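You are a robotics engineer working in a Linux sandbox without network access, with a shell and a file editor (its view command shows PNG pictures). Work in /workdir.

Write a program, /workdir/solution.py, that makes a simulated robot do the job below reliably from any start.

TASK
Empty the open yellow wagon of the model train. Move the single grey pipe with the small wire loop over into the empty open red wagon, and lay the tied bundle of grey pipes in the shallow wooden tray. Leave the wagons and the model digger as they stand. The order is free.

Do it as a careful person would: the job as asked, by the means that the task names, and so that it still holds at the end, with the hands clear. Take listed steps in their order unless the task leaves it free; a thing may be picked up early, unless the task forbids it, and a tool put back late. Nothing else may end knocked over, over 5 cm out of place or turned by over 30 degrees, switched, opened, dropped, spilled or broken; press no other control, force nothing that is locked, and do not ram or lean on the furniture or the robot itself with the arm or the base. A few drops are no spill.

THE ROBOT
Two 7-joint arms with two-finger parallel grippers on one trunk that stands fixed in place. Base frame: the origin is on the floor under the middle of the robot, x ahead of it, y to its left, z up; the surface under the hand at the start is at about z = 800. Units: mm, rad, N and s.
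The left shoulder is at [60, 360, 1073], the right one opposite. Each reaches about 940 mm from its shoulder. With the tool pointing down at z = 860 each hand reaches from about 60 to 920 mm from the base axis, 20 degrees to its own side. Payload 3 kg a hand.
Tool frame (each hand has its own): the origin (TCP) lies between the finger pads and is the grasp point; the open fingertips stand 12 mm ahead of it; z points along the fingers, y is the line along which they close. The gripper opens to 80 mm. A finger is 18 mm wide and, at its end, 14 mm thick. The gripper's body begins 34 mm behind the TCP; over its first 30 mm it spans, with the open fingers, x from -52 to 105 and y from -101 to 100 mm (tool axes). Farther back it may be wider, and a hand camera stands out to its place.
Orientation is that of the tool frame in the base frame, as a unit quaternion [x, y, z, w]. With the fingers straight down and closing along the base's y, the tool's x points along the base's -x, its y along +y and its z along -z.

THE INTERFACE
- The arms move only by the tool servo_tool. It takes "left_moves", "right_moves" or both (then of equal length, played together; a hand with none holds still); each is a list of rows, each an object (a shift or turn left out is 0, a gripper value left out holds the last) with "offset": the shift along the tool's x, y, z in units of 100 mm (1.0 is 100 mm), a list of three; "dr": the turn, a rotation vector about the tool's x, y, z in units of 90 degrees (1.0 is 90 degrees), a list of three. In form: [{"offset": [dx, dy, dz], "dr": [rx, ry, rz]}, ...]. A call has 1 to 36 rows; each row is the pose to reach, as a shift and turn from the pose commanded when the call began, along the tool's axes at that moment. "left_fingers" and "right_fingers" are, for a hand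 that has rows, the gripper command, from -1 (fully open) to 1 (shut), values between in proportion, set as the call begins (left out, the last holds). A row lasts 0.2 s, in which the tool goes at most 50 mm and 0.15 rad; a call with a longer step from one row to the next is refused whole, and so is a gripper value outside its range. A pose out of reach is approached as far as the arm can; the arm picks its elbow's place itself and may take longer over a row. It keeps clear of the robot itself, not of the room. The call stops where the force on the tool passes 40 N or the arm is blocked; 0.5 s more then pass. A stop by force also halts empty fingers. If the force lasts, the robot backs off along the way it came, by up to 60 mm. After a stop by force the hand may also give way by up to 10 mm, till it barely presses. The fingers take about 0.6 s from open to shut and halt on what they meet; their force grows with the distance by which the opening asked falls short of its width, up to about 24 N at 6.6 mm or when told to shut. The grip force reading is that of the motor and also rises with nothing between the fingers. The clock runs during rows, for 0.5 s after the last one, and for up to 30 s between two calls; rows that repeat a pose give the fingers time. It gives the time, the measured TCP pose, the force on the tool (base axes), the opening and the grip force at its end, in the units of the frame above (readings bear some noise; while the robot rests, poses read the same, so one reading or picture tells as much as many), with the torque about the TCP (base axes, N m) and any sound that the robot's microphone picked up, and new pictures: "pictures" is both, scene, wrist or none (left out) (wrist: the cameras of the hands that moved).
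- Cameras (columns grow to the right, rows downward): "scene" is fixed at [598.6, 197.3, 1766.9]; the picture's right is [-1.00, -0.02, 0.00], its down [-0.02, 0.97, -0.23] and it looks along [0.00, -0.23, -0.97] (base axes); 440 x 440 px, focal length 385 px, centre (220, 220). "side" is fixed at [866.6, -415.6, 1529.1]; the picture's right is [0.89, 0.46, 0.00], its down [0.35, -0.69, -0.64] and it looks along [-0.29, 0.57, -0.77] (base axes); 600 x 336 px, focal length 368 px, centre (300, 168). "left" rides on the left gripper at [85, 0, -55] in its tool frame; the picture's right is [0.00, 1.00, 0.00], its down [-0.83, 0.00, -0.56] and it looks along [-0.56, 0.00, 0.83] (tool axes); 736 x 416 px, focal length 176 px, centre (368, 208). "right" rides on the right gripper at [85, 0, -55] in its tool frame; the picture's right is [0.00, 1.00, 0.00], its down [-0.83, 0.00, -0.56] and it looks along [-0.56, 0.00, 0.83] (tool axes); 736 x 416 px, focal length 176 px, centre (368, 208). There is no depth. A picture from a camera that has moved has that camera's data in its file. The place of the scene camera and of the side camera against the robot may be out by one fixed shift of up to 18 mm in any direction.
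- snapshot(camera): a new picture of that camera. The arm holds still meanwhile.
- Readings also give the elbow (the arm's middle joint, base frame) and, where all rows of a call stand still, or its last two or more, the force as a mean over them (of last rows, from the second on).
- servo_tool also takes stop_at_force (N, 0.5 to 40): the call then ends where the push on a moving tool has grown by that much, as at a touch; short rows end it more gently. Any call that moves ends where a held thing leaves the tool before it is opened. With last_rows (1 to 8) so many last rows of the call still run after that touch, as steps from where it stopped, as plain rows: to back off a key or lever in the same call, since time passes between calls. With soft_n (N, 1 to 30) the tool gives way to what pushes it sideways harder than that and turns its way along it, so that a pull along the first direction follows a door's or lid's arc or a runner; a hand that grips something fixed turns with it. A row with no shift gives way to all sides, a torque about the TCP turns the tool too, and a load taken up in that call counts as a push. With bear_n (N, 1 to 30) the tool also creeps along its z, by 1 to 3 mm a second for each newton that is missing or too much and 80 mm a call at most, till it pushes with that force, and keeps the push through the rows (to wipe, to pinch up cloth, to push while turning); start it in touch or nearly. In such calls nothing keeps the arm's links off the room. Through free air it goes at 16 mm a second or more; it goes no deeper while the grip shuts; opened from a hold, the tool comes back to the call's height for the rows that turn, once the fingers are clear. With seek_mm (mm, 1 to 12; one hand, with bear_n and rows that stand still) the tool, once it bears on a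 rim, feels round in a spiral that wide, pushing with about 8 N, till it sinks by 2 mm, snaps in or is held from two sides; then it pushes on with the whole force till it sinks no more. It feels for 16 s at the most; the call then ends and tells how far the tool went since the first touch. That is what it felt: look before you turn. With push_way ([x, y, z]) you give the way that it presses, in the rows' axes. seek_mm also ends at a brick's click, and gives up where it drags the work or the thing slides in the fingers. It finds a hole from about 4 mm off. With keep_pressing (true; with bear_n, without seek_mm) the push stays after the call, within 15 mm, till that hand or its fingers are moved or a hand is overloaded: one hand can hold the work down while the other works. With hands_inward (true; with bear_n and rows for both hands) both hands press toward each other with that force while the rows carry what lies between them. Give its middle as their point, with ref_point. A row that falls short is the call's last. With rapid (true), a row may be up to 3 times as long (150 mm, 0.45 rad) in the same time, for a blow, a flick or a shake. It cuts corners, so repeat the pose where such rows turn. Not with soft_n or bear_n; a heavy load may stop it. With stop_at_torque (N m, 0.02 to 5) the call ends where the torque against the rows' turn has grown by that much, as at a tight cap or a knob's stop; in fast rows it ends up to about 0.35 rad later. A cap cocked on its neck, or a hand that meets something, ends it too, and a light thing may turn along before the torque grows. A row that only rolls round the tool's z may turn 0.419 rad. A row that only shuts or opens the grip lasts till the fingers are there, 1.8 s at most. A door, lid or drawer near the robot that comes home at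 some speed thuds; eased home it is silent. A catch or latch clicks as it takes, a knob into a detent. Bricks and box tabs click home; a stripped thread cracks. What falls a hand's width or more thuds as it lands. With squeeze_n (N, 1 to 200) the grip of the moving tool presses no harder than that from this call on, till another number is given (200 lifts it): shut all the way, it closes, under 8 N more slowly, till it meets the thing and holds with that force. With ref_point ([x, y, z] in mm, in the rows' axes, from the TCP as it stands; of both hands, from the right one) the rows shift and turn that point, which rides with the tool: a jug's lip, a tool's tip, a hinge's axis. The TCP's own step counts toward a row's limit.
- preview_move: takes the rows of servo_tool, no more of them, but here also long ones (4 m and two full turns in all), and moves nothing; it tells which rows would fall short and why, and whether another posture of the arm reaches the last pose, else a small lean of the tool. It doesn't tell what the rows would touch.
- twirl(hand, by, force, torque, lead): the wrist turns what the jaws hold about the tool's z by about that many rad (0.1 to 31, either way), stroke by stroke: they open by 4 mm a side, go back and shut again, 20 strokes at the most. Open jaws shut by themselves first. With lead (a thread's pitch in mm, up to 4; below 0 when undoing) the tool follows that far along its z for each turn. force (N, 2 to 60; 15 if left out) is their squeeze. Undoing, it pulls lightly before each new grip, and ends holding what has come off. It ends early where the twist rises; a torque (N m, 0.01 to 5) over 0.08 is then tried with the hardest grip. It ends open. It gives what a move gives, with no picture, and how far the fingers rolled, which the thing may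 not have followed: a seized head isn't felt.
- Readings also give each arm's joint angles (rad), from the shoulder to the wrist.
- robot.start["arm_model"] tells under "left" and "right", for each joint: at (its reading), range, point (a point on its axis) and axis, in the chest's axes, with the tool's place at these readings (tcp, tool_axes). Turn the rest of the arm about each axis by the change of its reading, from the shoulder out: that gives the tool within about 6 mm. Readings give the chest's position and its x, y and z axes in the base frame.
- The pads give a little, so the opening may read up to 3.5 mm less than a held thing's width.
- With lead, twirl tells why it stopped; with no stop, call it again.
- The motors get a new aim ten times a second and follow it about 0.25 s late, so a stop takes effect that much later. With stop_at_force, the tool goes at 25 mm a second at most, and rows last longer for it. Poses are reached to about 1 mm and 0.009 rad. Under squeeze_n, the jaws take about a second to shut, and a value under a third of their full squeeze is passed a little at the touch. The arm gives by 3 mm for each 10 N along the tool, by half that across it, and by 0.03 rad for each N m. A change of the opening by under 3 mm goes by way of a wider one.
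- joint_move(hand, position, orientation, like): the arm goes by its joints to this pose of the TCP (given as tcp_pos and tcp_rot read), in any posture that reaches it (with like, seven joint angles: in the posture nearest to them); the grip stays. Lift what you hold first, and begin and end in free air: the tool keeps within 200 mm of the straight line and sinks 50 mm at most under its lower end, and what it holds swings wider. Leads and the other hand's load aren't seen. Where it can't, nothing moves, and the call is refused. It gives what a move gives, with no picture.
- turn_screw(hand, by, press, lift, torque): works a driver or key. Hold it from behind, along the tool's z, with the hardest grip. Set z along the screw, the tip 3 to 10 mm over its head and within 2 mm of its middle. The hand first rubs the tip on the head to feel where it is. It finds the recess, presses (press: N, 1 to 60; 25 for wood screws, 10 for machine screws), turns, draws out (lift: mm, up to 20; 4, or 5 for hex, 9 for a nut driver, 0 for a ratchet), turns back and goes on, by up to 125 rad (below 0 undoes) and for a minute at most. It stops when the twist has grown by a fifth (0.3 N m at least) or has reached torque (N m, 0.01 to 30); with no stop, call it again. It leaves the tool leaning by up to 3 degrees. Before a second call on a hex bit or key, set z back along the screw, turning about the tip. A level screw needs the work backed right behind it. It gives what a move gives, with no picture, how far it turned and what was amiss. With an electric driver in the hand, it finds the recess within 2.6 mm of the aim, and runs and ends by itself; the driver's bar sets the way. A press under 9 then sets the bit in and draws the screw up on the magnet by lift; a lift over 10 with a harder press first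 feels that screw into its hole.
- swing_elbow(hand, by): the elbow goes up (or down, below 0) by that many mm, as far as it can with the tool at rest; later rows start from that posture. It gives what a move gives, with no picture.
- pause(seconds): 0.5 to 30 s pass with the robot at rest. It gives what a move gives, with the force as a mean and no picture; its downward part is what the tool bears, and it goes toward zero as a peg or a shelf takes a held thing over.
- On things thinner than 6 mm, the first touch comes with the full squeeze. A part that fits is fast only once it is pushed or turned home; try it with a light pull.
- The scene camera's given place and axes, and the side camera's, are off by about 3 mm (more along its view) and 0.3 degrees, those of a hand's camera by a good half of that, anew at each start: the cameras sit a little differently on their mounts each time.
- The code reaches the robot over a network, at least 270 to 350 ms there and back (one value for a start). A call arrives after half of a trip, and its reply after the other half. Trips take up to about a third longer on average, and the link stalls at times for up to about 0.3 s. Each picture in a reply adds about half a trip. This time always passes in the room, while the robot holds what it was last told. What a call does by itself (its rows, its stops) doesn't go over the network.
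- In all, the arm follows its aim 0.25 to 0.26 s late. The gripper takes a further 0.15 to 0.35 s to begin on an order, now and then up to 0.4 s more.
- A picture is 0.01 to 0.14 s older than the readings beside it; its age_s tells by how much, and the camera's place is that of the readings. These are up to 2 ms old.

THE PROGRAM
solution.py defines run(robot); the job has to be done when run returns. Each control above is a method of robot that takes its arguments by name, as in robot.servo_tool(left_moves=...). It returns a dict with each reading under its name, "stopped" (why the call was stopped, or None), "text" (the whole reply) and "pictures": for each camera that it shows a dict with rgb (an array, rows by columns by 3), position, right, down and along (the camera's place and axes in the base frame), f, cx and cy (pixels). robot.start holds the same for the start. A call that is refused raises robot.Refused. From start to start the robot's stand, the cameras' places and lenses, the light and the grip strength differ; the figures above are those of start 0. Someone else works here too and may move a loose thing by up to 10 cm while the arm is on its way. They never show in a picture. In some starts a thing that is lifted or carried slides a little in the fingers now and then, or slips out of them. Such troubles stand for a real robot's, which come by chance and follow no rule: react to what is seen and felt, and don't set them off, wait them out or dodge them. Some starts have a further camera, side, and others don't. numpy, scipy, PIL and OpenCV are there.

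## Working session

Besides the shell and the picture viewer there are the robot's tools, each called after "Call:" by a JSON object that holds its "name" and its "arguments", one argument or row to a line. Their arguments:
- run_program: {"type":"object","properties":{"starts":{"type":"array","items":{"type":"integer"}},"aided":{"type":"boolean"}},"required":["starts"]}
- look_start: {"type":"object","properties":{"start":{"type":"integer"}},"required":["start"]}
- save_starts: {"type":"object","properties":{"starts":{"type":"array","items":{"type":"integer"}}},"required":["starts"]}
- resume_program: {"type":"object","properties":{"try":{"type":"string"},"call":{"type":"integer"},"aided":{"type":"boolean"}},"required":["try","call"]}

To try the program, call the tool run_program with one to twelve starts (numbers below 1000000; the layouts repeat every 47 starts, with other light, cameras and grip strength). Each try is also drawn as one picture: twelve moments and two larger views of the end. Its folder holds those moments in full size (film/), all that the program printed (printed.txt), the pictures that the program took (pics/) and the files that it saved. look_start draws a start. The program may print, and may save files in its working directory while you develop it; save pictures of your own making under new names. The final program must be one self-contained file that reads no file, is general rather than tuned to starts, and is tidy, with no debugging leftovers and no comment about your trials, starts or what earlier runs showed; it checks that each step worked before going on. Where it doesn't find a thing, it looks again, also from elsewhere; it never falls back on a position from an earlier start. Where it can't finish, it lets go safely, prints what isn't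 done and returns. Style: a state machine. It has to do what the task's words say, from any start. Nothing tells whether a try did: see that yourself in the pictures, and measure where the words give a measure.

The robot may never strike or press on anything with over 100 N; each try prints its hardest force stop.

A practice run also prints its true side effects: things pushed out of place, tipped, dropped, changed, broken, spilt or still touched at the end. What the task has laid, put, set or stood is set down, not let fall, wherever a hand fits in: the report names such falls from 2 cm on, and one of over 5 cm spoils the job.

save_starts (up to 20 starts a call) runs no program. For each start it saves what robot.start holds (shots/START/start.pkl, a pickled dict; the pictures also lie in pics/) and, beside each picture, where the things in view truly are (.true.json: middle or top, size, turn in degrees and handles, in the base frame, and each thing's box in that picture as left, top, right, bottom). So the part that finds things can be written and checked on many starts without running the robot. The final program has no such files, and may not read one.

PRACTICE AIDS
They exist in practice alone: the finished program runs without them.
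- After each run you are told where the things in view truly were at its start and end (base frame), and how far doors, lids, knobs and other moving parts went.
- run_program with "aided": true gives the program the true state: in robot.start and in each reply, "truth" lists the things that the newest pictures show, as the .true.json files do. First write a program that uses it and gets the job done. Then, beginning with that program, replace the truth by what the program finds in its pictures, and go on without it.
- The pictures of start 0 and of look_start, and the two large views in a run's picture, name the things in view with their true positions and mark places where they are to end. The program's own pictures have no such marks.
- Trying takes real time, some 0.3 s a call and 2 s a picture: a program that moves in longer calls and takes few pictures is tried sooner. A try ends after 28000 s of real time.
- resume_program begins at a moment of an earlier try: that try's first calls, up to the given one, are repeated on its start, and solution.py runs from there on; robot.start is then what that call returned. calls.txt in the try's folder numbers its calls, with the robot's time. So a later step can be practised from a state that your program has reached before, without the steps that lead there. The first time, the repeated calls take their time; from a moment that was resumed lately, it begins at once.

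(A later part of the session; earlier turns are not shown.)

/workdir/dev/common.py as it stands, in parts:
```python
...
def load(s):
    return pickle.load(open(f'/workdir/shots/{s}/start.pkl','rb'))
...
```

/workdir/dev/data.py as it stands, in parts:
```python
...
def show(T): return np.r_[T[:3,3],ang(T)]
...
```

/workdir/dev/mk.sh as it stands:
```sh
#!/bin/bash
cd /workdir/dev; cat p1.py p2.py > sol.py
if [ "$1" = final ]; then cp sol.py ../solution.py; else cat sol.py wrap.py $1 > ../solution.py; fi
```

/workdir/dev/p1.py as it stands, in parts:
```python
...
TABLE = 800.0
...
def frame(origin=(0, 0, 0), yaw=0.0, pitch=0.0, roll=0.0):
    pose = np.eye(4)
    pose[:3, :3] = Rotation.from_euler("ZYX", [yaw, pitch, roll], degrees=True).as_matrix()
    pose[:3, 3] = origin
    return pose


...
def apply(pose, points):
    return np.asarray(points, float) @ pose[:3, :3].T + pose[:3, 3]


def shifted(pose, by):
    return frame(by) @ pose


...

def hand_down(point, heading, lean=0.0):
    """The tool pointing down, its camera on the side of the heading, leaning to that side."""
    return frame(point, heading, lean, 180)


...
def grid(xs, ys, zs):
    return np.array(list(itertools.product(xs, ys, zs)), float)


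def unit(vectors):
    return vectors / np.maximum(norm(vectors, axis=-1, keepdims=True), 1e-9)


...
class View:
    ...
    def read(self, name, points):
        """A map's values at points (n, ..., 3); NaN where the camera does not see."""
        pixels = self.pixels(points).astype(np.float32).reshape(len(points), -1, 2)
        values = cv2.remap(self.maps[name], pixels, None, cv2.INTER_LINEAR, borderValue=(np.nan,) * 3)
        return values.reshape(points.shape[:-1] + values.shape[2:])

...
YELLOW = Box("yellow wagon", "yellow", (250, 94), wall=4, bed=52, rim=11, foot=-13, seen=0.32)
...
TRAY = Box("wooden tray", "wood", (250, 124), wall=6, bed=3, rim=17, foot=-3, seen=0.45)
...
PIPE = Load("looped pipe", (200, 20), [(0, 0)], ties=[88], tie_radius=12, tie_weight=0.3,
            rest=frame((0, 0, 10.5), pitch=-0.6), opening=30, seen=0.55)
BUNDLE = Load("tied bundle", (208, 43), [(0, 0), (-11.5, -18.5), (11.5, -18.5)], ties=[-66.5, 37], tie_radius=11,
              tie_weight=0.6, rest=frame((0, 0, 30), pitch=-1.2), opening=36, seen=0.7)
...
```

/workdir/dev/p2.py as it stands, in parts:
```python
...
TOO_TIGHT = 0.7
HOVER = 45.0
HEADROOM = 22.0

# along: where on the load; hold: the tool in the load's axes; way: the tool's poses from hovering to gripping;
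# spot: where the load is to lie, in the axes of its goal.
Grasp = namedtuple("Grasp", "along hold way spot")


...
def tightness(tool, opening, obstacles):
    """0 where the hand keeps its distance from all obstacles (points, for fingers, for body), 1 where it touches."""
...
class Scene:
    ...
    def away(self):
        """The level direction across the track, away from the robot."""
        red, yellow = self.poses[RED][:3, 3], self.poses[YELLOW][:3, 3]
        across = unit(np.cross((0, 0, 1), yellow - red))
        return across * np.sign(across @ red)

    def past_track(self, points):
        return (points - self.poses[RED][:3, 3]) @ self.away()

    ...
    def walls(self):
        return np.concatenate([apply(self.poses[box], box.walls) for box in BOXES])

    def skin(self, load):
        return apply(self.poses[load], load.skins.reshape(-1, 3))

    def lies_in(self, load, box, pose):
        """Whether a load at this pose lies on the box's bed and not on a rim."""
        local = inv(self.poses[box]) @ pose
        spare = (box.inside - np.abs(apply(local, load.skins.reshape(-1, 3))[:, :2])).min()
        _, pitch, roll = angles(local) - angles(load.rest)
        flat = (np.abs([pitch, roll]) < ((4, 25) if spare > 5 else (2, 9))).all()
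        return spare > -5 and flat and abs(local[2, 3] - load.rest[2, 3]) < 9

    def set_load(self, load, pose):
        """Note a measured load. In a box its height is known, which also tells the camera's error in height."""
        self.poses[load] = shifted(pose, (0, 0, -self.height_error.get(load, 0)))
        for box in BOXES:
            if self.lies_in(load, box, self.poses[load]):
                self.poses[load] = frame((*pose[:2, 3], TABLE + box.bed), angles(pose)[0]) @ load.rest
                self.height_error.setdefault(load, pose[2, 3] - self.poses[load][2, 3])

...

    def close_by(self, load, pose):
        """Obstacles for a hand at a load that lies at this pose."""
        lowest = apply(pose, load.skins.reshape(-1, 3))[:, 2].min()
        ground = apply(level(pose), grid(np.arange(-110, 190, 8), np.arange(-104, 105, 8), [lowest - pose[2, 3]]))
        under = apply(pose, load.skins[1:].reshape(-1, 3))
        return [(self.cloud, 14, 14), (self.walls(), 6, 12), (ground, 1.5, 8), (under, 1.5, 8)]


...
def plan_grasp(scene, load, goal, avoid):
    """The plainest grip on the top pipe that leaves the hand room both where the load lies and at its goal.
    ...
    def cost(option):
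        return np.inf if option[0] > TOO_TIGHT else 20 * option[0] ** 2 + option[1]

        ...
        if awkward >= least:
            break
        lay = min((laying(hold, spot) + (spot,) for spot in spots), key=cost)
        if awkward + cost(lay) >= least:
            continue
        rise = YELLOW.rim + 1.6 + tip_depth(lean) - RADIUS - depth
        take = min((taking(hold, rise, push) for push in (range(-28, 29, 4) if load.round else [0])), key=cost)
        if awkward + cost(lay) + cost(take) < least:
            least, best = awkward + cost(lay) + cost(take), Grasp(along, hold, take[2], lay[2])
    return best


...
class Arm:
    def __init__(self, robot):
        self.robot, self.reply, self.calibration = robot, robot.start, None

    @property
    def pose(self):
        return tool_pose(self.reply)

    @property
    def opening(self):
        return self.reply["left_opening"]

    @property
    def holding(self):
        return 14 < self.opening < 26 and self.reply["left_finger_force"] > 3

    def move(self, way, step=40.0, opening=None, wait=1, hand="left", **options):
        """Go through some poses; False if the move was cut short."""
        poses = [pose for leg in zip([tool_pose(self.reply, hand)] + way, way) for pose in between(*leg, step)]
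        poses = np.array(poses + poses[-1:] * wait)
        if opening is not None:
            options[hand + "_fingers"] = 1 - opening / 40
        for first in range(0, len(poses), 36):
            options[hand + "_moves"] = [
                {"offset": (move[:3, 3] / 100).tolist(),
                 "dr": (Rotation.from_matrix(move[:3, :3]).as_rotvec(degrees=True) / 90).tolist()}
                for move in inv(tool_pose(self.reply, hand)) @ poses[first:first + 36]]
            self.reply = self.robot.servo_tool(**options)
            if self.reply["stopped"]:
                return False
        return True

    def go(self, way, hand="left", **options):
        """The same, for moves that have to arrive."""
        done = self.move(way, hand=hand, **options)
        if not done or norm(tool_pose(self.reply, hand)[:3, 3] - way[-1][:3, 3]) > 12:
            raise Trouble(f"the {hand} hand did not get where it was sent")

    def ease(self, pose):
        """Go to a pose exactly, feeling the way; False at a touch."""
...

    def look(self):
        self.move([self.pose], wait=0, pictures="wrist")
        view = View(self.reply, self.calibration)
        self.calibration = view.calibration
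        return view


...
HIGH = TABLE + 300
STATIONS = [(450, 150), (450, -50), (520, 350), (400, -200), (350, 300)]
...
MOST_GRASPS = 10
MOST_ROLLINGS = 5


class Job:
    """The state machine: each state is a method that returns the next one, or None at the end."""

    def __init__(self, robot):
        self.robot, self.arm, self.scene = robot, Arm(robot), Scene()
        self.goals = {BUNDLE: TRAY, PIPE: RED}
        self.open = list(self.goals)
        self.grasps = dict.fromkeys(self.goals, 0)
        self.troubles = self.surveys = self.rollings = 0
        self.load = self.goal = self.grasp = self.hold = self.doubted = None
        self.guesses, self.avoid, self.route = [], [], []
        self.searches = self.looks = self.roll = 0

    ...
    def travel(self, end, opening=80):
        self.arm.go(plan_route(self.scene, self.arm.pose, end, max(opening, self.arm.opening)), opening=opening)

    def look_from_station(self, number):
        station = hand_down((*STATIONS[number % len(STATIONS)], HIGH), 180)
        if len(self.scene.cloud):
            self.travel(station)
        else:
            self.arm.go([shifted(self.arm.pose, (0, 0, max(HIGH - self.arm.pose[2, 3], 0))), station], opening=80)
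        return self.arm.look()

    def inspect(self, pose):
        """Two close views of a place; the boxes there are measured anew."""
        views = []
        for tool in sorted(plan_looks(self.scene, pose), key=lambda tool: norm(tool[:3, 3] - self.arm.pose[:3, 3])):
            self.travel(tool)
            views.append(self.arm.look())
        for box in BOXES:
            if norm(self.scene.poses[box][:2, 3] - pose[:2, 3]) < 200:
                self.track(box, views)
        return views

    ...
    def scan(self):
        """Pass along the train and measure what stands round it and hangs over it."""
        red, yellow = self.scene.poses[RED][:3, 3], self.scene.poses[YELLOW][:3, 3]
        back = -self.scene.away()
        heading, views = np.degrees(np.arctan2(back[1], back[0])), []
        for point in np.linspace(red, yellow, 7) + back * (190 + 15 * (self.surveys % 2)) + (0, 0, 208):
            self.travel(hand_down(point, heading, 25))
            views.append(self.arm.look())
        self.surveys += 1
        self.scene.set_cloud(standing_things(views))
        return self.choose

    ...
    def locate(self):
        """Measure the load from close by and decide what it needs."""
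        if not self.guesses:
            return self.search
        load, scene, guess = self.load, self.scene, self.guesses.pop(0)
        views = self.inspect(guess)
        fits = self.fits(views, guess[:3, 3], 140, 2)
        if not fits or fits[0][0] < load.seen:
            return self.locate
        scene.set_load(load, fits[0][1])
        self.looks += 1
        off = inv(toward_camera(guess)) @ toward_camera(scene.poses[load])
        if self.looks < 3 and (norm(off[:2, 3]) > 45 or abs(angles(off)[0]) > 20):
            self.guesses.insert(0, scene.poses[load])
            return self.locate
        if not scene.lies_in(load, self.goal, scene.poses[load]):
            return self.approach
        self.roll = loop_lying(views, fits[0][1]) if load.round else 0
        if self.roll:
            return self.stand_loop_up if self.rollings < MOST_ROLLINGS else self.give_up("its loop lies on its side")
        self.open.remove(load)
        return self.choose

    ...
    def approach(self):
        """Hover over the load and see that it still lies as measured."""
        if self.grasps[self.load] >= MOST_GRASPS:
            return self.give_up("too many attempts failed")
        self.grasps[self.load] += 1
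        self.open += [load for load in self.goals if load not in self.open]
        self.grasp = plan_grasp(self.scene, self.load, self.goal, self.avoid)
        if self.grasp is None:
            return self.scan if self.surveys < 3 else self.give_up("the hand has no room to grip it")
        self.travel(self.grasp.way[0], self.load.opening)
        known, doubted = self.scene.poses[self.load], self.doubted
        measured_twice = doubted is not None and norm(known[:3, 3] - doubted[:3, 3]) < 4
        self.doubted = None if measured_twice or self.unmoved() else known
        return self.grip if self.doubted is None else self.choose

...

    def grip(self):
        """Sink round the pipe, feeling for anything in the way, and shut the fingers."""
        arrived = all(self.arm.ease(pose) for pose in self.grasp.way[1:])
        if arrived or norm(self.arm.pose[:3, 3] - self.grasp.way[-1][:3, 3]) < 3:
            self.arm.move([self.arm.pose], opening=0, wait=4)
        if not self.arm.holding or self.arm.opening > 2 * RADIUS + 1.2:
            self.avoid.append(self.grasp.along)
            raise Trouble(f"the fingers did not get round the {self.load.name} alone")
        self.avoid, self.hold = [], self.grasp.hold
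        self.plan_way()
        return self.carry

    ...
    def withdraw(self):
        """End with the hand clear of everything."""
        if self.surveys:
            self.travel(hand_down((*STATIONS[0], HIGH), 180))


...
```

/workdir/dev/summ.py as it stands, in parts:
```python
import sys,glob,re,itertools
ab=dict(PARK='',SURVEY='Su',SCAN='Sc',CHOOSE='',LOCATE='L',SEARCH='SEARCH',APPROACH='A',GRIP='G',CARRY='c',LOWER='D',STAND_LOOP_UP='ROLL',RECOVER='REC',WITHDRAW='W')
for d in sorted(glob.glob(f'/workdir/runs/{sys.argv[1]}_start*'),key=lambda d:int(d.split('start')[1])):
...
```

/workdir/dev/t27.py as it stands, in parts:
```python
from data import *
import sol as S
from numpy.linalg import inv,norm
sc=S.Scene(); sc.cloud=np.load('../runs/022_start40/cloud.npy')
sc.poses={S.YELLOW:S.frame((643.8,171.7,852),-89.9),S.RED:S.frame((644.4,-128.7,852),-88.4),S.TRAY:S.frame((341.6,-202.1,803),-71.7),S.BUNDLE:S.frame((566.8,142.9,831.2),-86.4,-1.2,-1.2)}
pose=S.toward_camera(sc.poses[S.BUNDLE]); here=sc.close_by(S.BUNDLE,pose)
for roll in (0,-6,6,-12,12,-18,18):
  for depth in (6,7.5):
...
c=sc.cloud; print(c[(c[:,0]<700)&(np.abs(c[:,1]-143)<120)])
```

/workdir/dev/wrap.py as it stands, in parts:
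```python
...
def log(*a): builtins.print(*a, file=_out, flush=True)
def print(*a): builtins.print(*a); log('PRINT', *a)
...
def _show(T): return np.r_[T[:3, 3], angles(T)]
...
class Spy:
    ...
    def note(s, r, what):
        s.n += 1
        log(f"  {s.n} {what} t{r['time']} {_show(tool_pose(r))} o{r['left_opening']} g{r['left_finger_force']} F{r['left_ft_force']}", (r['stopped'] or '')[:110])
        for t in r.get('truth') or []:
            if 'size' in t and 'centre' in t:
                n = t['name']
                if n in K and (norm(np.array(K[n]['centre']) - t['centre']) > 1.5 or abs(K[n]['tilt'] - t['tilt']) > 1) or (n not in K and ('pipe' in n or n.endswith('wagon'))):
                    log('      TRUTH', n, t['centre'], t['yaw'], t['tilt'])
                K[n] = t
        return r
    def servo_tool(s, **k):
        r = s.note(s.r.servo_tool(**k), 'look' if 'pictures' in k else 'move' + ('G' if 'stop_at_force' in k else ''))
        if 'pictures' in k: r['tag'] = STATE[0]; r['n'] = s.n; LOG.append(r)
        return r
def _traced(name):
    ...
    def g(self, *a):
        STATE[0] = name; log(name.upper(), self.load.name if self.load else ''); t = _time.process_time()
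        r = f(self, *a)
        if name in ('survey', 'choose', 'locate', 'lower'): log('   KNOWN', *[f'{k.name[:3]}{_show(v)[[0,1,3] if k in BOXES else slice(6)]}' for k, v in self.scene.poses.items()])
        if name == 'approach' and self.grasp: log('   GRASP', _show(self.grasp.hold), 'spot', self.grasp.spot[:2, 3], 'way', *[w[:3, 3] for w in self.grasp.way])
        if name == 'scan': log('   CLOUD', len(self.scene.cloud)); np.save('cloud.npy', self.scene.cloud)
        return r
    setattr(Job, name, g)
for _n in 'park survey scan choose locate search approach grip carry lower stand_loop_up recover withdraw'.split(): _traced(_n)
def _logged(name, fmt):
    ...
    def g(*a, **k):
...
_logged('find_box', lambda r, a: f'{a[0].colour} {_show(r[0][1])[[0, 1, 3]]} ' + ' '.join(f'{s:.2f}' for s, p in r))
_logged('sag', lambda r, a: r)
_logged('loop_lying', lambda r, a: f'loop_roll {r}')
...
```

```bash
cd /workdir/dev && cp p2.py p2_before_pull.py && python3 - <<'E'
def edit(f,pairs):
    s=open(f).read()
    for a,b in pairs:
        assert s.count(a)==1,(a,s.count(a)); s=s.replace(a,b)
    open(f,'w').write(s)
edit('p2.py',[
("""# spot: where the load is to lie, in the axes of its goal.
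Grasp = namedtuple("Grasp", "along hold way spot")
""","""# spot: where the load is to lie, in the axes of its goal; cost: how awkward and tight all this is.
Grasp = namedtuple("Grasp", "along hold way spot cost")
"""),
("""HOVER = 45.0
""","""TOO_AWKWARD = 6.0
HOVER = 45.0
"""),
("""            least, best = awkward + cost(lay) + cost(take), Grasp(along, hold, take[2], lay[2])
    return best
""","""            least = awkward + cost(lay) + cost(take)
            best = Grasp(along, hold, take[2], lay[2], least)
    return best


def plan_pull(scene, load):
    \"\"\"For a load on the table beside the train: the pose in which the shut fingertips hook as far behind
    its top pipe as there is room, and the stroke that draws it away. None if that cannot be done.\"\"\"
    pose = scene.poses[load]
    out = unit(np.cross((0, 0, 1), pose[:3, 0]))
    out *= -np.sign(out @ scene.away())
    stroke = 45 * out
    beside = scene.past_track(pose[:3, 3]) < -50 and out @ scene.away() < -0.7 and scene.lies_low(load)
    in_tray = np.abs(apply(inv(scene.poses[TRAY]), scene.skin(load) + stroke)[:, :2]) < TRAY.size / 2 + 5
    if not beside or in_tray.all(1).any():
        return None
    obstacles, shifts = scene.round_about(load), [stroke, *grid([0], [0], range(0, 40, 8))]
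    for behind, along in itertools.product(range(12, -9, -4), (0, -30, 30)):
        edge = apply(pose, (along, 0, 0)) - behind * out + (0, 0, 3)
        hook = hand_down(edge, bearing(out), 15) @ frame((-9, 0, -12))
        if all(tightness(shifted(hook, by), 0, obstacles) < 0.5 for by in shifts):
            return hook, stroke
    return None
"""),
("""    def set_load(self, load, pose):
""","""    def lies_low(self, load):
        \"\"\"Whether all of a load is lower than the wagons' rims.\"\"\"
        return self.skin(load)[:, 2].max() < TABLE + YELLOW.bed + YELLOW.rim

    def set_load(self, load, pose):
"""),
("""    def close_by(self, load, pose):
        \"\"\"Obstacles for a hand at a load that lies at this pose.\"\"\"
""","""    def round_about(self, load):
        \"\"\"Obstacles for a hand that works on a load.\"\"\"
        others = [(self.skin(other), 1.5, 8) for other in (PIPE, BUNDLE) if other in self.poses and other is not load]
        return [(self.cloud, 14, 14), (self.walls(), 6, 12)] + others

    def close_by(self, load, pose):
        \"\"\"The same, with all that lies under the load's top pipe at this pose.\"\"\"
"""),
("""        return [(self.cloud, 14, 14), (self.walls(), 6, 12), (ground, 1.5, 8), (under, 1.5, 8)]
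""","""        return self.round_about(load) + [(ground, 1.5, 8), (under, 1.5, 8)]
"""),
("""    def look(self):
""","""    def untwist(self):
        \"\"\"Take the posture that is most like the one at the start, keeping the tool's pose.\"\"\"
        self.reply = self.robot.joint_move(hand="left", position=self.reply["left_tcp_pos"],
                                           orientation=self.reply["left_tcp_rot"],
                                           like=self.robot.start["left_joint angles"])

    def look(self):
"""),
("""    def move(self, way, step=40.0,""","""    @property
    def twisted(self):
        \"\"\"Over many moves the first and the third joint can wind up against each other.\"\"\"
        joints = self.reply["left_joint angles"]
        return abs(joints[0] - joints[2]) > 1

    def move(self, way, step=40.0,"""),
("""MOST_ROLLINGS = 5
""","""MOST_PULLS = 4
MOST_ROLLINGS = 5
"""),
("self.troubles = self.surveys = self.rollings = 0","self.troubles = self.surveys = self.pulls = self.rollings = 0"),
("self.load = self.goal = self.grasp = self.hold = self.doubted = None","self.load = self.goal = self.grasp = self.pull = self.hold = self.doubted = None"),
("""        views = []
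        for tool in sorted(plan_looks""","""        if self.arm.twisted:
            self.travel(station(0))
            self.arm.untwist()
        views = []
        for tool in sorted(plan_looks"""),
("""        station = hand_down((*STATIONS[number % len(STATIONS)], HIGH), 180)
        if len(self.scene.cloud):
            self.travel(station)
        else:
            self.arm.go([shifted(self.arm.pose, (0, 0, max(HIGH - self.arm.pose[2, 3], 0))), station], opening=80)
""","""        if len(self.scene.cloud):
            self.travel(station(number))
        else:
            raised = shifted(self.arm.pose, (0, 0, max(HIGH - self.arm.pose[2, 3], 0)))
            self.arm.go([raised, station(number)], opening=80)
"""),
("""MOST_ROLLINGS = 5

""","""MOST_ROLLINGS = 5


def station(number):
    \"\"\"A pose in free air from which the hand's camera overlooks the table.\"\"\"
    return hand_down((*STATIONS[number % len(STATIONS)], HIGH), 180)

"""),
("self.travel(hand_down((*STATIONS[0], HIGH), 180))","self.travel(station(0))"),
("""        heading, views = np.degrees(np.arctan2(back[1], back[0])), []
""","""        views = []
"""),
("self.travel(hand_down(point, heading, 25))","self.travel(hand_down(point, bearing(back), 25))"),
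("""        if not scene.lies_in(load, self.goal, scene.poses[load]):
            return self.approach
""","""        if not scene.lies_in(load, self.goal, scene.poses[load]):
            if scene.lies_low(load) and PIPE in self.open and PIPE not in scene.poses:
                self.open.reverse()  # empty the wagon first: beside it the hand passes just over its rim
                return self.choose
            return self.approach
"""),
("""        if self.grasp is None:
            return self.scan""","""        if (self.grasp is None or self.grasp.cost > TOO_AWKWARD) and self.pulls < MOST_PULLS:
            self.pull = plan_pull(self.scene, self.load)
            if self.pull:
                return self.pull_clear
        if self.grasp is None:
            return self.scan"""),
("""    def grip(self):
""","""    def pull_clear(self):
        \"\"\"Draw the load away from the train's side, to make room for the fingers.\"\"\"
        self.pulls += 1
        hook, stroke = self.pull
        self.travel(shifted(hook, (0, 0, HOVER)), 0)
        if self.arm.ease(shifted(hook, (0, 0, 16))):
            self.arm.move([hook], step=1.5, stop_at_force=2)
            self.arm.move([shifted(self.arm.pose, stroke - (0, 0, 1))], step=4, stop_at_force=20)
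        self.arm.go([self.arm.pose @ frame((0, 0, -HOVER))], step=12)
        return self.choose

    def grip(self):
"""),
])
edit('p1.py',[
("""def hand_down(point,""","""def bearing(direction):
    return np.degrees(np.arctan2(direction[1], direction[0]))


def hand_down(point,"""),
])
edit('wrap.py',[
("approach grip carry","approach pull_clear grip carry"),
("'spot', self.grasp.spot[:2, 3], 'way',","'spot', self.grasp.spot[:2, 3], 'way cost %.1f' % self.grasp.cost,"),
("    def servo_tool(s, **k):","    def joint_move(s, **k):\n        r = s.note(s.r.joint_move(**k), 'JOINT'); log('    joints', r['left_joint angles'], r['text'][:200].replace(chr(10), ' | ')); return r\n    def servo_tool(s, **k):"),
("""(r['stopped'] or '')[:110])""","""f"tw{r['left_joint angles'][0] - r['left_joint angles'][2]:.1f}", (r['stopped'] or '')[:110])"""),
("_logged('sag'","_logged('plan_pull', lambda r, a: r and (_show(r[0]), r[1]))\n_logged('sag'"),
])
edit('summ.py',[("GRIP='G'","GRIP='G',PULL_CLEAR='PULL'")])
E
cat > inj4.py <<'E'
import os
def prelude(job):
    """Dev only: let a load fall close beside the yellow wagon, to practise the recovery."""
    start = int(os.getcwd().split('start')[-1])
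    rng = np.random.default_rng(start)
    todo = {WHICH: True}
    carry = Job.carry
    def dropping(self):
        if todo.get(self.load) and self.arm.pose[2, 3] > 897:
            todo[self.load] = False
            d = [14, 22, 30, 38, 46][start % 5]
            y = self.scene.poses[YELLOW][:3, 3]
            held = self.arm.pose @ inv(self.hold)
            to = frame((y[0] - 47 - d, y[1] - rng.uniform(0, 70), held[2, 3]), 90 + rng.uniform(-7, 7)) @ self.hold
            log('   DROP', d, _show(to))
            self.arm.move([to], step=20); self.arm.move([to], opening=34, wait=4); self.arm.move([to], opening=0, wait=4)
            self.route = [(self.arm.pose @ inv(self.hold), 863)]
        return carry(self)
    Job.carry = dropping
WHICH = BUNDLE
E
./mk.sh inj4.py && awk 'length>120{print FILENAME": "FNR": "length}' sol.py; cat >> t27.py <<'E'
for x in (590,584,578,572,567,560,552,546,540,530):
    sc.poses[S.TRAY]=S.frame((400,-150,803),-90); sc.poses[S.BUNDLE]=S.frame((x,142.9,831.2),-86.4,-1.2,-1.2)
    import time; t=time.time(); g=S.plan_grasp(sc,S.BUNDLE,S.TRAY,[]); t=time.time()-t
    p=S.plan_pull(sc,S.BUNDLE); print(x,g and (round(g.cost,1),show(g.hold)),round(t),p and (show(p[0]),p[1]))
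E
python3 t27.py | tail -10
```

```text
590 None 22 None
584 None 21 (array([ 579.7,  172.7,  847.5, -176.4,   15. , -180. ]), array([-44.9,  -2.8,   0. ]))
578 None 22 (array([ 579.6,  143. ,  848.1, -176.4,   15. , -180. ]), array([-44.9,  -2.8,   0. ]))
572 None 18 (array([ 579.7,  173.4,  847.5, -176.4,   15. , -180. ]), array([-44.9,  -2.8,   0. ]))
567 None 16 (array([ 580.6,  143.8,  848.1, -176.4,   15. , -180. ]), array([-44.9,  -2.8,   0. ]))
560 (np.float64(17.3), array([ 20. ,   1.6,   7.3,   0. ,   0. , 168. ])) 15 (array([ 577.6,  144. ,  848.1, -176.4,   15. , -180. ]), array([-44.9,  -2.8,   0. ]))
552 (np.float64(7.1), array([ 40. ,   0.6,   6. ,   0. ,   0. , 174. ])) 3 (array([ 569.6,  144. ,  848.1, -176.4,   15. , -180. ]), array([-44.9,  -2.8,   0. ]))
546 (np.float64(3.5), array([  0. ,   0.6,   6. ,   0. ,   0. , 174. ])) 1 (array([ 563.6,  144. ,  848.1, -176.4,   15. , -180. ]), array([-44.9,  -2.8,   0. ]))
540 (np.float64(3.5), array([  0. ,   0.6,   6. ,   0. ,   0. , 174. ])) 1 (array([ 557.6,  144. ,  848.1, -176.4,   15. , -180. ]), array([-44.9,  -2.8,   0. ]))
530 (np.float64(3.5), array([  0. ,   0.6,   6. ,   0. ,   0. , 174. ])) 1 (array([ 547.6,  144. ,  848.1, -176.4,   15. , -180. ]), array([-44.9,  -2.8,   0. ]))
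```

Call:
{"name": "run_program", "arguments": {
  "starts": [45,46,47,48,49],
  "aided": true
}}

```text
start 45: the program ran to its end; ended at 272 s after 127 calls; force stops 0; side effects: none; picture: runs/023_start45/film.png
truly, at the start (base frame, mm): pipe with the small wire loop middle [713.0, 195.0, 871.0], turned -90.0 degrees; red wagon bed top [694.0, -126.0, 852.0], turned -90.0 degrees; tied bundle of pipes middle [677.0, 183.0, 872.0], turned -90.0 degrees; pipe tray top [450.0, -150.0, 803.0], turned -90.0 degrees; bucket link middle [720.0, -110.0, 1012.0], turned to 0.0 degrees (shut 0.0, open 80.0); servo push rod middle [750.0, -132.0, 1043.0], turned to 0.0 degrees (shut 0.0, open 80.0); bucket rocker middle [732.0, -113.0, 1019.0], turned to -0.0 degrees (shut 0.0, open 80.0); lifting hook middle [708.0, -107.0, 983.0], turned to -0.0 degrees (shut 0.0, open 70.0); digger coupler middle [727.0, -111.0, 996.0], turned to -0.0 degrees (shut 0.0, open 22.0); digger stick middle [771.0, -123.0, 1053.0], turned to -0.0 degrees (shut 0.0, open 28.0); brown digger bucket middle [731.0, -113.0, 969.0], turned -117.0 degrees; yellow wagon middle [694.0, 178.0, 840.0], turned -90.0 degrees; digger boom middle [817.0, -134.0, 991.0], turned to 20.0 degrees (shut 0.0, open 24.0); model yard hut middle [791.0, 214.0, 875.0], turned -90.0 degrees; red wagon middle [694.0, -125.0, 840.0], turned -90.0 degrees; yellow wagon first wheelset middle [694.0, 62.0, 823.0], turned to -0.0 degrees (shut 0.0, open 360.0)
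truly, at the end (base frame, mm): pipe with the small wire loop middle [687.0, -116.0, 871.0], turned -90.0 degrees; red wagon bed top [694.0, -127.0, 852.0], turned -90.0 degrees; tied bundle of pipes middle [450.0, -149.0, 824.0], turned -90.0 degrees; pipe tray top [450.0, -150.0, 803.0], turned -90.0 degrees; yellow wagon middle [694.0, 178.0, 840.0], turned -90.0 degrees; yellow wagon first wheelset middle [694.0, 62.0, 823.0], turned to -0.3 degrees (shut 0.0, open 360.0); yellow wagon coupling loop middle [694.0, 32.0, 833.0], turned to -0.0 degrees (shut 0.0, open 50.0); lifting hook middle [708.0, -107.0, 983.0], turned to -0.0 degrees (shut 0.0, open 70.0); bucket link middle [720.0, -110.0, 1012.0], turned to 0.0 degrees (shut 0.0, open 80.0); bucket rocker middle [732.0, -113.0, 1019.0], turned to -0.0 degrees (shut 0.0, open 80.0); digger coupler middle [727.0, -111.0, 996.0], turned to -0.0 degrees (shut 0.0, open 22.0); brown digger bucket middle [731.0, -113.0, 969.0], turned -117.0 degrees; red wagon fourth wheelset middle [694.0, -13.0, 823.0], turned to 1.9 degrees (shut 0.0, open 360.0); servo push rod middle [750.0, -132.0, 1043.0], turned to 0.0 degrees (shut 0.0, open 80.0); model yard hut middle [791.0, 214.0, 875.0], turned -90.0 degrees; pipe tray middle [450.0, -150.0, 810.0], turned -90.0 degrees
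truly, parts that move: bucket link turns from 0 (shut) to 80 (open) degrees: 0 at the start, 0 to 0 on the way, 0 at the end; servo push rod turns from 0 (shut) to 80 (open) degrees: 0 at the start, 0 to 0 on the way, 0 at the end; bucket rocker turns from 0 (shut) to 80 (open) degrees: -0 at the start, -0 to -0 on the way, -0 at the end; lifting hook turns from 0 (shut) to 70 (open) degrees: -0 at the start, -0 to -0 on the way, -0 at the end; digger coupler turns from 0 (shut) to 22 (open) degrees: -0 at the start, -0 to -0 on the way, -0 at the end; digger stick turns from 0 (shut) to 28 (open) degrees: -0 at the start, -0 to -0 on the way, -0 at the end; digger boom turns from 0 (shut) to 24 (open) degrees: 20 at the start, 20 to 20 on the way, 20 at the end; yellow wagon first wheelset turns from 0 (shut) to 360 (open) degrees: -0 at the start, -0.3 to 0.2 on the way, -0.3 at the end
Trouble: the tied bundle slipped out of the fingers.

start 46: the program ran to its end; ended at 314 s after 136 calls; force stops 0; side effects: none; picture: runs/023_start46/film.png
truly, at the start (base frame, mm): pipe with the small wire loop middle [663.0, 195.0, 871.0], turned -90.0 degrees; red wagon bed top [644.0, -126.0, 852.0], turned -90.0 degrees; tied bundle of pipes middle [627.0, 183.0, 872.0], turned -90.0 degrees; pipe tray top [400.0, -150.0, 803.0], turned -90.0 degrees; bucket link middle [670.0, -110.0, 1012.0], turned to 0.0 degrees (shut 0.0, open 80.0); lifting hook middle [658.0, -107.0, 983.0], turned to -0.0 degrees (shut 0.0, open 70.0); bucket rocker middle [682.0, -113.0, 1019.0], turned to -0.0 degrees (shut 0.0, open 80.0); digger coupler middle [677.0, -111.0, 996.0], turned to -0.0 degrees (shut 0.0, open 22.0); servo push rod middle [700.0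, -132.0, 1043.0], turned to 0.0 degrees (shut 0.0, open 80.0); brown digger bucket middle [681.0, -113.0, 969.0], turned -117.0 degrees; digger stick middle [721.0, -123.0, 1053.0], turned to -0.0 degrees (shut 0.0, open 28.0); red wagon coupling loop middle [644.0, -271.0, 833.0], turned to -0.0 degrees (shut 0.0, open 50.0); red wagon first wheelset middle [644.0, -241.0, 823.0], turned to 0.0 degrees (shut 0.0, open 360.0); digger boom middle [767.0, -134.0, 991.0], turned to 20.0 degrees (shut 0.0, open 24.0); red wagon middle [644.0, -125.0, 840.0], turned -90.0 degrees; yellow wagon middle [644.0, 178.0, 840.0], turned -90.0 degrees
truly, at the end (base frame, mm): pipe with the small wire loop middle [636.0, -116.0, 871.0], turned -90.0 degrees; red wagon bed top [644.0, -126.0, 852.0], turned -90.0 degrees; tied bundle of pipes middle [395.0, -149.0, 824.0], turned -90.0 degrees; pipe tray top [400.0, -150.0, 803.0], turned -90.0 degrees; yellow wagon middle [644.0, 178.0, 840.0], turned -90.0 degrees; yellow wagon first wheelset middle [644.0, 63.0, 823.0], turned to -0.7 degrees (shut 0.0, open 360.0); yellow wagon coupling loop middle [644.0, 32.0, 833.0], turned to -0.0 degrees (shut 0.0, open 50.0); lifting hook middle [658.0, -107.0, 983.0], turned to -0.0 degrees (shut 0.0, open 70.0); bucket link middle [670.0, -110.0, 1012.0], turned to 0.0 degrees (shut 0.0, open 80.0); bucket rocker middle [682.0, -113.0, 1019.0], turned to -0.0 degrees (shut 0.0, open 80.0); digger coupler middle [677.0, -111.0, 996.0], turned to -0.0 degrees (shut 0.0, open 22.0); brown digger bucket middle [681.0, -113.0, 969.0], turned -117.0 degrees; red wagon fourth wheelset middle [644.0, -12.0, 823.0], turned to 0.6 degrees (shut 0.0, open 360.0); model yard hut middle [741.0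, 214.0, 875.0], turned -90.0 degrees; servo push rod middle [700.0, -132.0, 1043.0], turned to 0.0 degrees (shut 0.0, open 80.0); digger stick middle [721.0, -123.0, 1053.0], turned to -0.0 degrees (shut 0.0, open 28.0)
truly, parts that move: bucket link turns from 0 (shut) to 80 (open) degrees: 0 at the start, 0 to 0 on the way, 0 at the end; lifting hook turns from 0 (shut) to 70 (open) degrees: -0 at the start, -0 to -0 on the way, -0 at the end; bucket rocker turns from 0 (shut) to 80 (open) degrees: -0 at the start, -0 to -0 on the way, -0 at the end; digger coupler turns from 0 (shut) to 22 (open) degrees: -0 at the start, -0 to -0 on the way, -0 at the end; servo push rod turns from 0 (shut) to 80 (open) degrees: 0 at the start, 0 to 0 on the way, 0 at the end; digger stick turns from 0 (shut) to 28 (open) degrees: -0 at the start, -0 to -0 on the way, -0 at the end; red wagon coupling loop turns from 0 (shut) to 50 (open) degrees: -0 at the start, -0 to -0 on the way, -0 at the end; red wagon first wheelset turns from 0 (shut) to 360 (open) degrees: 0 at the start, 0 to 0.8 on the way, 0.6 at the end
Trouble: the tied bundle slipped out of the fingers.

start 47: the program ran to its end; ended at 335 s after 149 calls; force stops 0; side effects: none; picture: runs/023_start47/film.png
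truly, at the start (base frame, mm): pipe with the small wire loop middle [763.0, 245.0, 871.0], turned -90.0 degrees; red wagon bed top [744.0, -76.0, 852.0], turned -90.0 degrees; tied bundle of pipes middle [727.0, 233.0, 872.0], turned -90.0 degrees; pipe tray top [500.0, -100.0, 803.0], turned -90.0 degrees; lifting hook middle [758.0, -57.0, 983.0], turned to -0.0 degrees (shut 0.0, open 70.0); bucket link middle [770.0, -60.0, 1012.0], turned to 0.0 degrees (shut 0.0, open 80.0); digger coupler middle [777.0, -61.0, 996.0], turned to -0.0 degrees (shut 0.0, open 22.0); bucket rocker middle [782.0, -63.0, 1019.0], turned to -0.0 degrees (shut 0.0, open 80.0); brown digger bucket middle [781.0, -63.0, 969.0], turned -117.0 degrees; pipe tray middle [500.0, -100.0, 810.0], turned -90.0 degrees; servo push rod middle [800.0, -82.0, 1043.0], turned to 0.0 degrees (shut 0.0, open 80.0); digger stick middle [821.0, -73.0, 1053.0], turned to -0.0 degrees (shut 0.0, open 28.0); red wagon middle [744.0, -75.0, 840.0], turned -90.0 degrees; red wagon coupling loop middle [744.0, -222.0, 833.0], turned to -0.0 degrees (shut 0.0, open 50.0); red wagon second wheelset middle [744.0, -138.0, 823.0], turned to 0.0 degrees (shut 0.0, open 360.0); red wagon first wheelset middle [744.0, -191.0, 823.0], turned to 0.0 degrees (shut 0.0, open 360.0)
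truly, at the end (base frame, mm): pipe with the small wire loop middle [736.0, -66.0, 871.0], turned -90.0 degrees; red wagon bed top [744.0, -76.0, 852.0], turned -90.0 degrees; tied bundle of pipes middle [502.0, -101.0, 824.0], turned -90.0 degrees; pipe tray top [500.0, -100.0, 803.0], turned -90.0 degrees; lifting hook middle [758.0, -57.0, 983.0], turned to -0.0 degrees (shut 0.0, open 70.0); pipe tray middle [500.0, -100.0, 810.0], turned -90.0 degrees; bucket link middle [770.0, -60.0, 1012.0], turned to 0.0 degrees (shut 0.0, open 80.0); yellow wagon middle [744.0, 228.0, 840.0], turned -90.0 degrees; bucket rocker middle [782.0, -63.0, 1019.0], turned to -0.0 degrees (shut 0.0, open 80.0); digger coupler middle [777.0, -61.0, 996.0], turned to -0.0 degrees (shut 0.0, open 22.0); yellow wagon coupling loop middle [744.0, 81.0, 833.0], turned to -0.0 degrees (shut 0.0, open 50.0); brown digger bucket middle [781.0, -63.0, 969.0], turned -117.0 degrees; yellow wagon first wheelset middle [744.0, 112.0, 823.0], turned to 0.1 degrees (shut 0.0, open 360.0); red wagon fourth wheelset middle [744.0, 38.0, 823.0], turned to -2.3 degrees (shut 0.0, open 360.0); servo push rod middle [800.0, -82.0, 1043.0], turned to 0.0 degrees (shut 0.0, open 80.0); digger stick middle [821.0, -73.0, 1053.0], turned to -0.0 degrees (shut 0.0, open 28.0)
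truly, parts that move: lifting hook turns from 0 (shut) to 70 (open) degrees: -0 at the start, -0 to -0 on the way, -0 at the end; bucket link turns from 0 (shut) to 80 (open) degrees: 0 at the start, 0 to 0 on the way, 0 at the end; digger coupler turns from 0 (shut) to 22 (open) degrees: -0 at the start, -0 to -0 on the way, -0 at the end; bucket rocker turns from 0 (shut) to 80 (open) degrees: -0 at the start, -0 to -0 on the way, -0 at the end; servo push rod turns from 0 (shut) to 80 (open) degrees: 0 at the start, 0 to 0 on the way, 0 at the end; digger stick turns from 0 (shut) to 28 (open) degrees: -0 at the start, -0 to -0 on the way, -0 at the end; red wagon coupling loop turns from 0 (shut) to 50 (open) degrees: -0 at the start, -0 to -0 on the way, -0 at the end; red wagon second wheelset turns from 0 (shut) to 360 (open) degrees: 0 at the start, -2.3 to 0 on the way, -2.3 at the end
Trouble: the tied bundle slipped out of the fingers.

start 48: the program ran to its end; ended at 315 s after 131 calls; force stops 0; side effects: none; picture: runs/023_start48/film.png
truly, at the start (base frame, mm): pipe with the small wire loop middle [763.0, 195.0, 871.0], turned -90.0 degrees; red wagon bed top [744.0, -126.0, 852.0], turned -90.0 degrees; tied bundle of pipes middle [727.0, 183.0, 872.0], turned -90.0 degrees; pipe tray top [500.0, -150.0, 803.0], turned -90.0 degrees; pipe tray middle [500.0, -150.0, 810.0], turned -90.0 degrees; bucket link middle [770.0, -110.0, 1012.0], turned to 0.0 degrees (shut 0.0, open 80.0); digger coupler middle [777.0, -111.0, 996.0], turned to -0.0 degrees (shut 0.0, open 22.0); bucket rocker middle [782.0, -113.0, 1019.0], turned to -0.0 degrees (shut 0.0, open 80.0); brown digger bucket middle [781.0, -113.0, 969.0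], turned -117.0 degrees; servo push rod middle [800.0, -132.0, 1043.0], turned to 0.0 degrees (shut 0.0, open 80.0); digger stick middle [821.0, -123.0, 1053.0], turned to -0.0 degrees (shut 0.0, open 28.0); yellow wagon middle [744.0, 178.0, 840.0], turned -90.0 degrees; red wagon middle [744.0, -125.0, 840.0], turned -90.0 degrees; red wagon second wheelset middle [744.0, -188.0, 823.0], turned to 0.0 degrees (shut 0.0, open 360.0); red wagon coupling loop middle [744.0, -272.0, 833.0], turned to -0.0 degrees (shut 0.0, open 50.0); yellow wagon third wheelset middle [744.0, 239.0, 823.0], turned to -0.0 degrees (shut 0.0, open 360.0)
truly, at the end (base frame, mm): pipe with the small wire loop middle [734.0, -116.0, 871.0], turned -90.0 degrees; red wagon bed top [744.0, -127.0, 852.0], turned -90.0 degrees; tied bundle of pipes middle [498.0, -150.0, 824.0], turned -89.0 degrees; pipe tray top [500.0, -150.0, 803.0], turned -90.0 degrees; yellow wagon middle [744.0, 178.0, 840.0], turned -90.0 degrees; yellow wagon first wheelset middle [744.0, 62.0, 823.0], turned to 0.1 degrees (shut 0.0, open 360.0); yellow wagon coupling loop middle [744.0, 31.0, 833.0], turned to -0.0 degrees (shut 0.0, open 50.0); yellow wagon third wheelset middle [744.0, 239.0, 823.0], turned to 0.1 degrees (shut 0.0, open 360.0); lifting hook middle [758.0, -107.0, 983.0], turned to -0.0 degrees (shut 0.0, open 70.0); bucket link middle [770.0, -110.0, 1012.0], turned to 0.0 degrees (shut 0.0, open 80.0); pipe tray middle [500.0, -150.0, 810.0], turned -90.0 degrees; digger coupler middle [777.0, -111.0, 996.0], turned to -0.0 degrees (shut 0.0, open 22.0); bucket rocker middle [782.0, -113.0, 1019.0], turned to -0.0 degrees (shut 0.0, open 80.0); brown digger bucket middle [781.0, -113.0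, 969.0], turned -117.0 degrees; red wagon fourth wheelset middle [744.0, -12.0, 823.0], turned to 1.3 degrees (shut 0.0, open 360.0); servo push rod middle [800.0, -132.0, 1043.0], turned to 0.0 degrees (shut 0.0, open 80.0)
truly, parts that move: bucket link turns from 0 (shut) to 80 (open) degrees: 0 at the start, 0 to 0 on the way, 0 at the end; digger coupler turns from 0 (shut) to 22 (open) degrees: -0 at the start, -0 to -0 on the way, -0 at the end; bucket rocker turns from 0 (shut) to 80 (open) degrees: -0 at the start, -0 to -0 on the way, -0 at the end; servo push rod turns from 0 (shut) to 80 (open) degrees: 0 at the start, 0 to 0 on the way, 0 at the end; digger stick turns from 0 (shut) to 28 (open) degrees: -0 at the start, -0 to -0 on the way, -0 at the end; red wagon second wheelset turns from 0 (shut) to 360 (open) degrees: 0 at the start, 0 to 1.3 on the way, 1.3 at the end; red wagon coupling loop turns from 0 (shut) to 50 (open) degrees: -0 at the start, -0 to -0 on the way, -0 at the end; yellow wagon third wheelset turns from 0 (shut) to 360 (open) degrees: -0 at the start, -0 to 0.1 on the way, 0.1 at the end
Trouble: the tied bundle slipped out of the fingers.

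start 49: the program ran to its end; ended at 310 s after 136 calls; force stops 0; side effects: none; picture: runs/023_start49/film.png
truly, at the start (base frame, mm): pipe with the small wire loop middle [663.0, 245.0, 871.0], turned -90.0 degrees; red wagon bed top [644.0, -76.0, 852.0], turned -90.0 degrees; tied bundle of pipes middle [627.0, 233.0, 872.0], turned -90.0 degrees; pipe tray top [400.0, -100.0, 803.0], turned -90.0 degrees; bucket link middle [670.0, -60.0, 1012.0], turned to 0.0 degrees (shut 0.0, open 80.0); lifting hook middle [658.0, -57.0, 983.0], turned to -0.0 degrees (shut 0.0, open 70.0); bucket rocker middle [682.0, -63.0, 1019.0], turned to -0.0 degrees (shut 0.0, open 80.0); digger coupler middle [677.0, -61.0, 996.0], turned to -0.0 degrees (shut 0.0, open 22.0); servo push rod middle [700.0, -82.0, 1043.0], turned to 0.0 degrees (shut 0.0, open 80.0); brown digger bucket middle [681.0, -63.0, 969.0], turned -117.0 degrees; servo horn middle [721.0, -86.0, 1061.0], turned to -0.0 degrees (shut 0.0, open 80.0); digger stick middle [721.0, -73.0, 1053.0], turned to -0.0 degrees (shut 0.0, open 28.0); stick push rod middle [756.0, -80.0, 1073.0], turned to 0.0 degrees (shut 0.0, open 80.0); digger boom middle [767.0, -84.0, 991.0], turned to 20.0 degrees (shut 0.0, open 24.0); red wagon middle [644.0, -75.0, 840.0], turned -90.0 degrees; red wagon first wheelset middle [644.0, -191.0, 823.0], turned to 0.0 degrees (shut 0.0, open 360.0)
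truly, at the end (base frame, mm): pipe with the small wire loop middle [637.0, -66.0, 871.0], turned -90.0 degrees; red wagon bed top [644.0, -76.0, 852.0], turned -90.0 degrees; tied bundle of pipes middle [400.0, -100.0, 824.0], turned -90.0 degrees; pipe tray top [400.0, -100.0, 803.0], turned -90.0 degrees; lifting hook middle [658.0, -57.0, 983.0], turned to -0.0 degrees (shut 0.0, open 70.0); bucket link middle [670.0, -60.0, 1012.0], turned to 0.0 degrees (shut 0.0, open 80.0); bucket rocker middle [682.0, -63.0, 1019.0], turned to -0.0 degrees (shut 0.0, open 80.0); digger coupler middle [677.0, -61.0, 996.0], turned to -0.0 degrees (shut 0.0, open 22.0); yellow wagon middle [644.0, 228.0, 840.0], turned -90.0 degrees; brown digger bucket middle [681.0, -63.0, 969.0], turned -117.0 degrees; yellow wagon coupling loop middle [644.0, 81.0, 833.0], turned to -0.0 degrees (shut 0.0, open 50.0); yellow wagon first wheelset middle [644.0, 112.0, 823.0], turned to 0.2 degrees (shut 0.0, open 360.0); servo push rod middle [700.0, -82.0, 1043.0], turned to 0.0 degrees (shut 0.0, open 80.0); digger stick middle [721.0, -73.0, 1053.0], turned to -0.0 degrees (shut 0.0, open 28.0); red wagon fourth wheelset middle [644.0, 38.0, 823.0], turned to -0.4 degrees (shut 0.0, open 360.0); green locomotive middle [644.0, -619.0, 871.0], turned -90.0 degrees
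truly, parts that move: bucket link turns from 0 (shut) to 80 (open) degrees: 0 at the start, 0 to 0 on the way, 0 at the end; lifting hook turns from 0 (shut) to 70 (open) degrees: -0 at the start, -0 to -0 on the way, -0 at the end; bucket rocker turns from 0 (shut) to 80 (open) degrees: -0 at the start, -0 to -0 on the way, -0 at the end; digger coupler turns from 0 (shut) to 22 (open) degrees: -0 at the start, -0 to -0 on the way, -0 at the end; servo push rod turns from 0 (shut) to 80 (open) degrees: 0 at the start, 0 to 0 on the way, 0 at the end; servo horn turns from 0 (shut) to 80 (open) degrees: -0 at the start, -0 to -0 on the way, -0 at the end; digger stick turns from 0 (shut) to 28 (open) degrees: -0 at the start, -0 to -0 on the way, -0 at the end; stick push rod turns from 0 (shut) to 80 (open) degrees: 0 at the start, 0 to 0 on the way, 0 at the end
Trouble: the tied bundle slipped out of the fingers.
```

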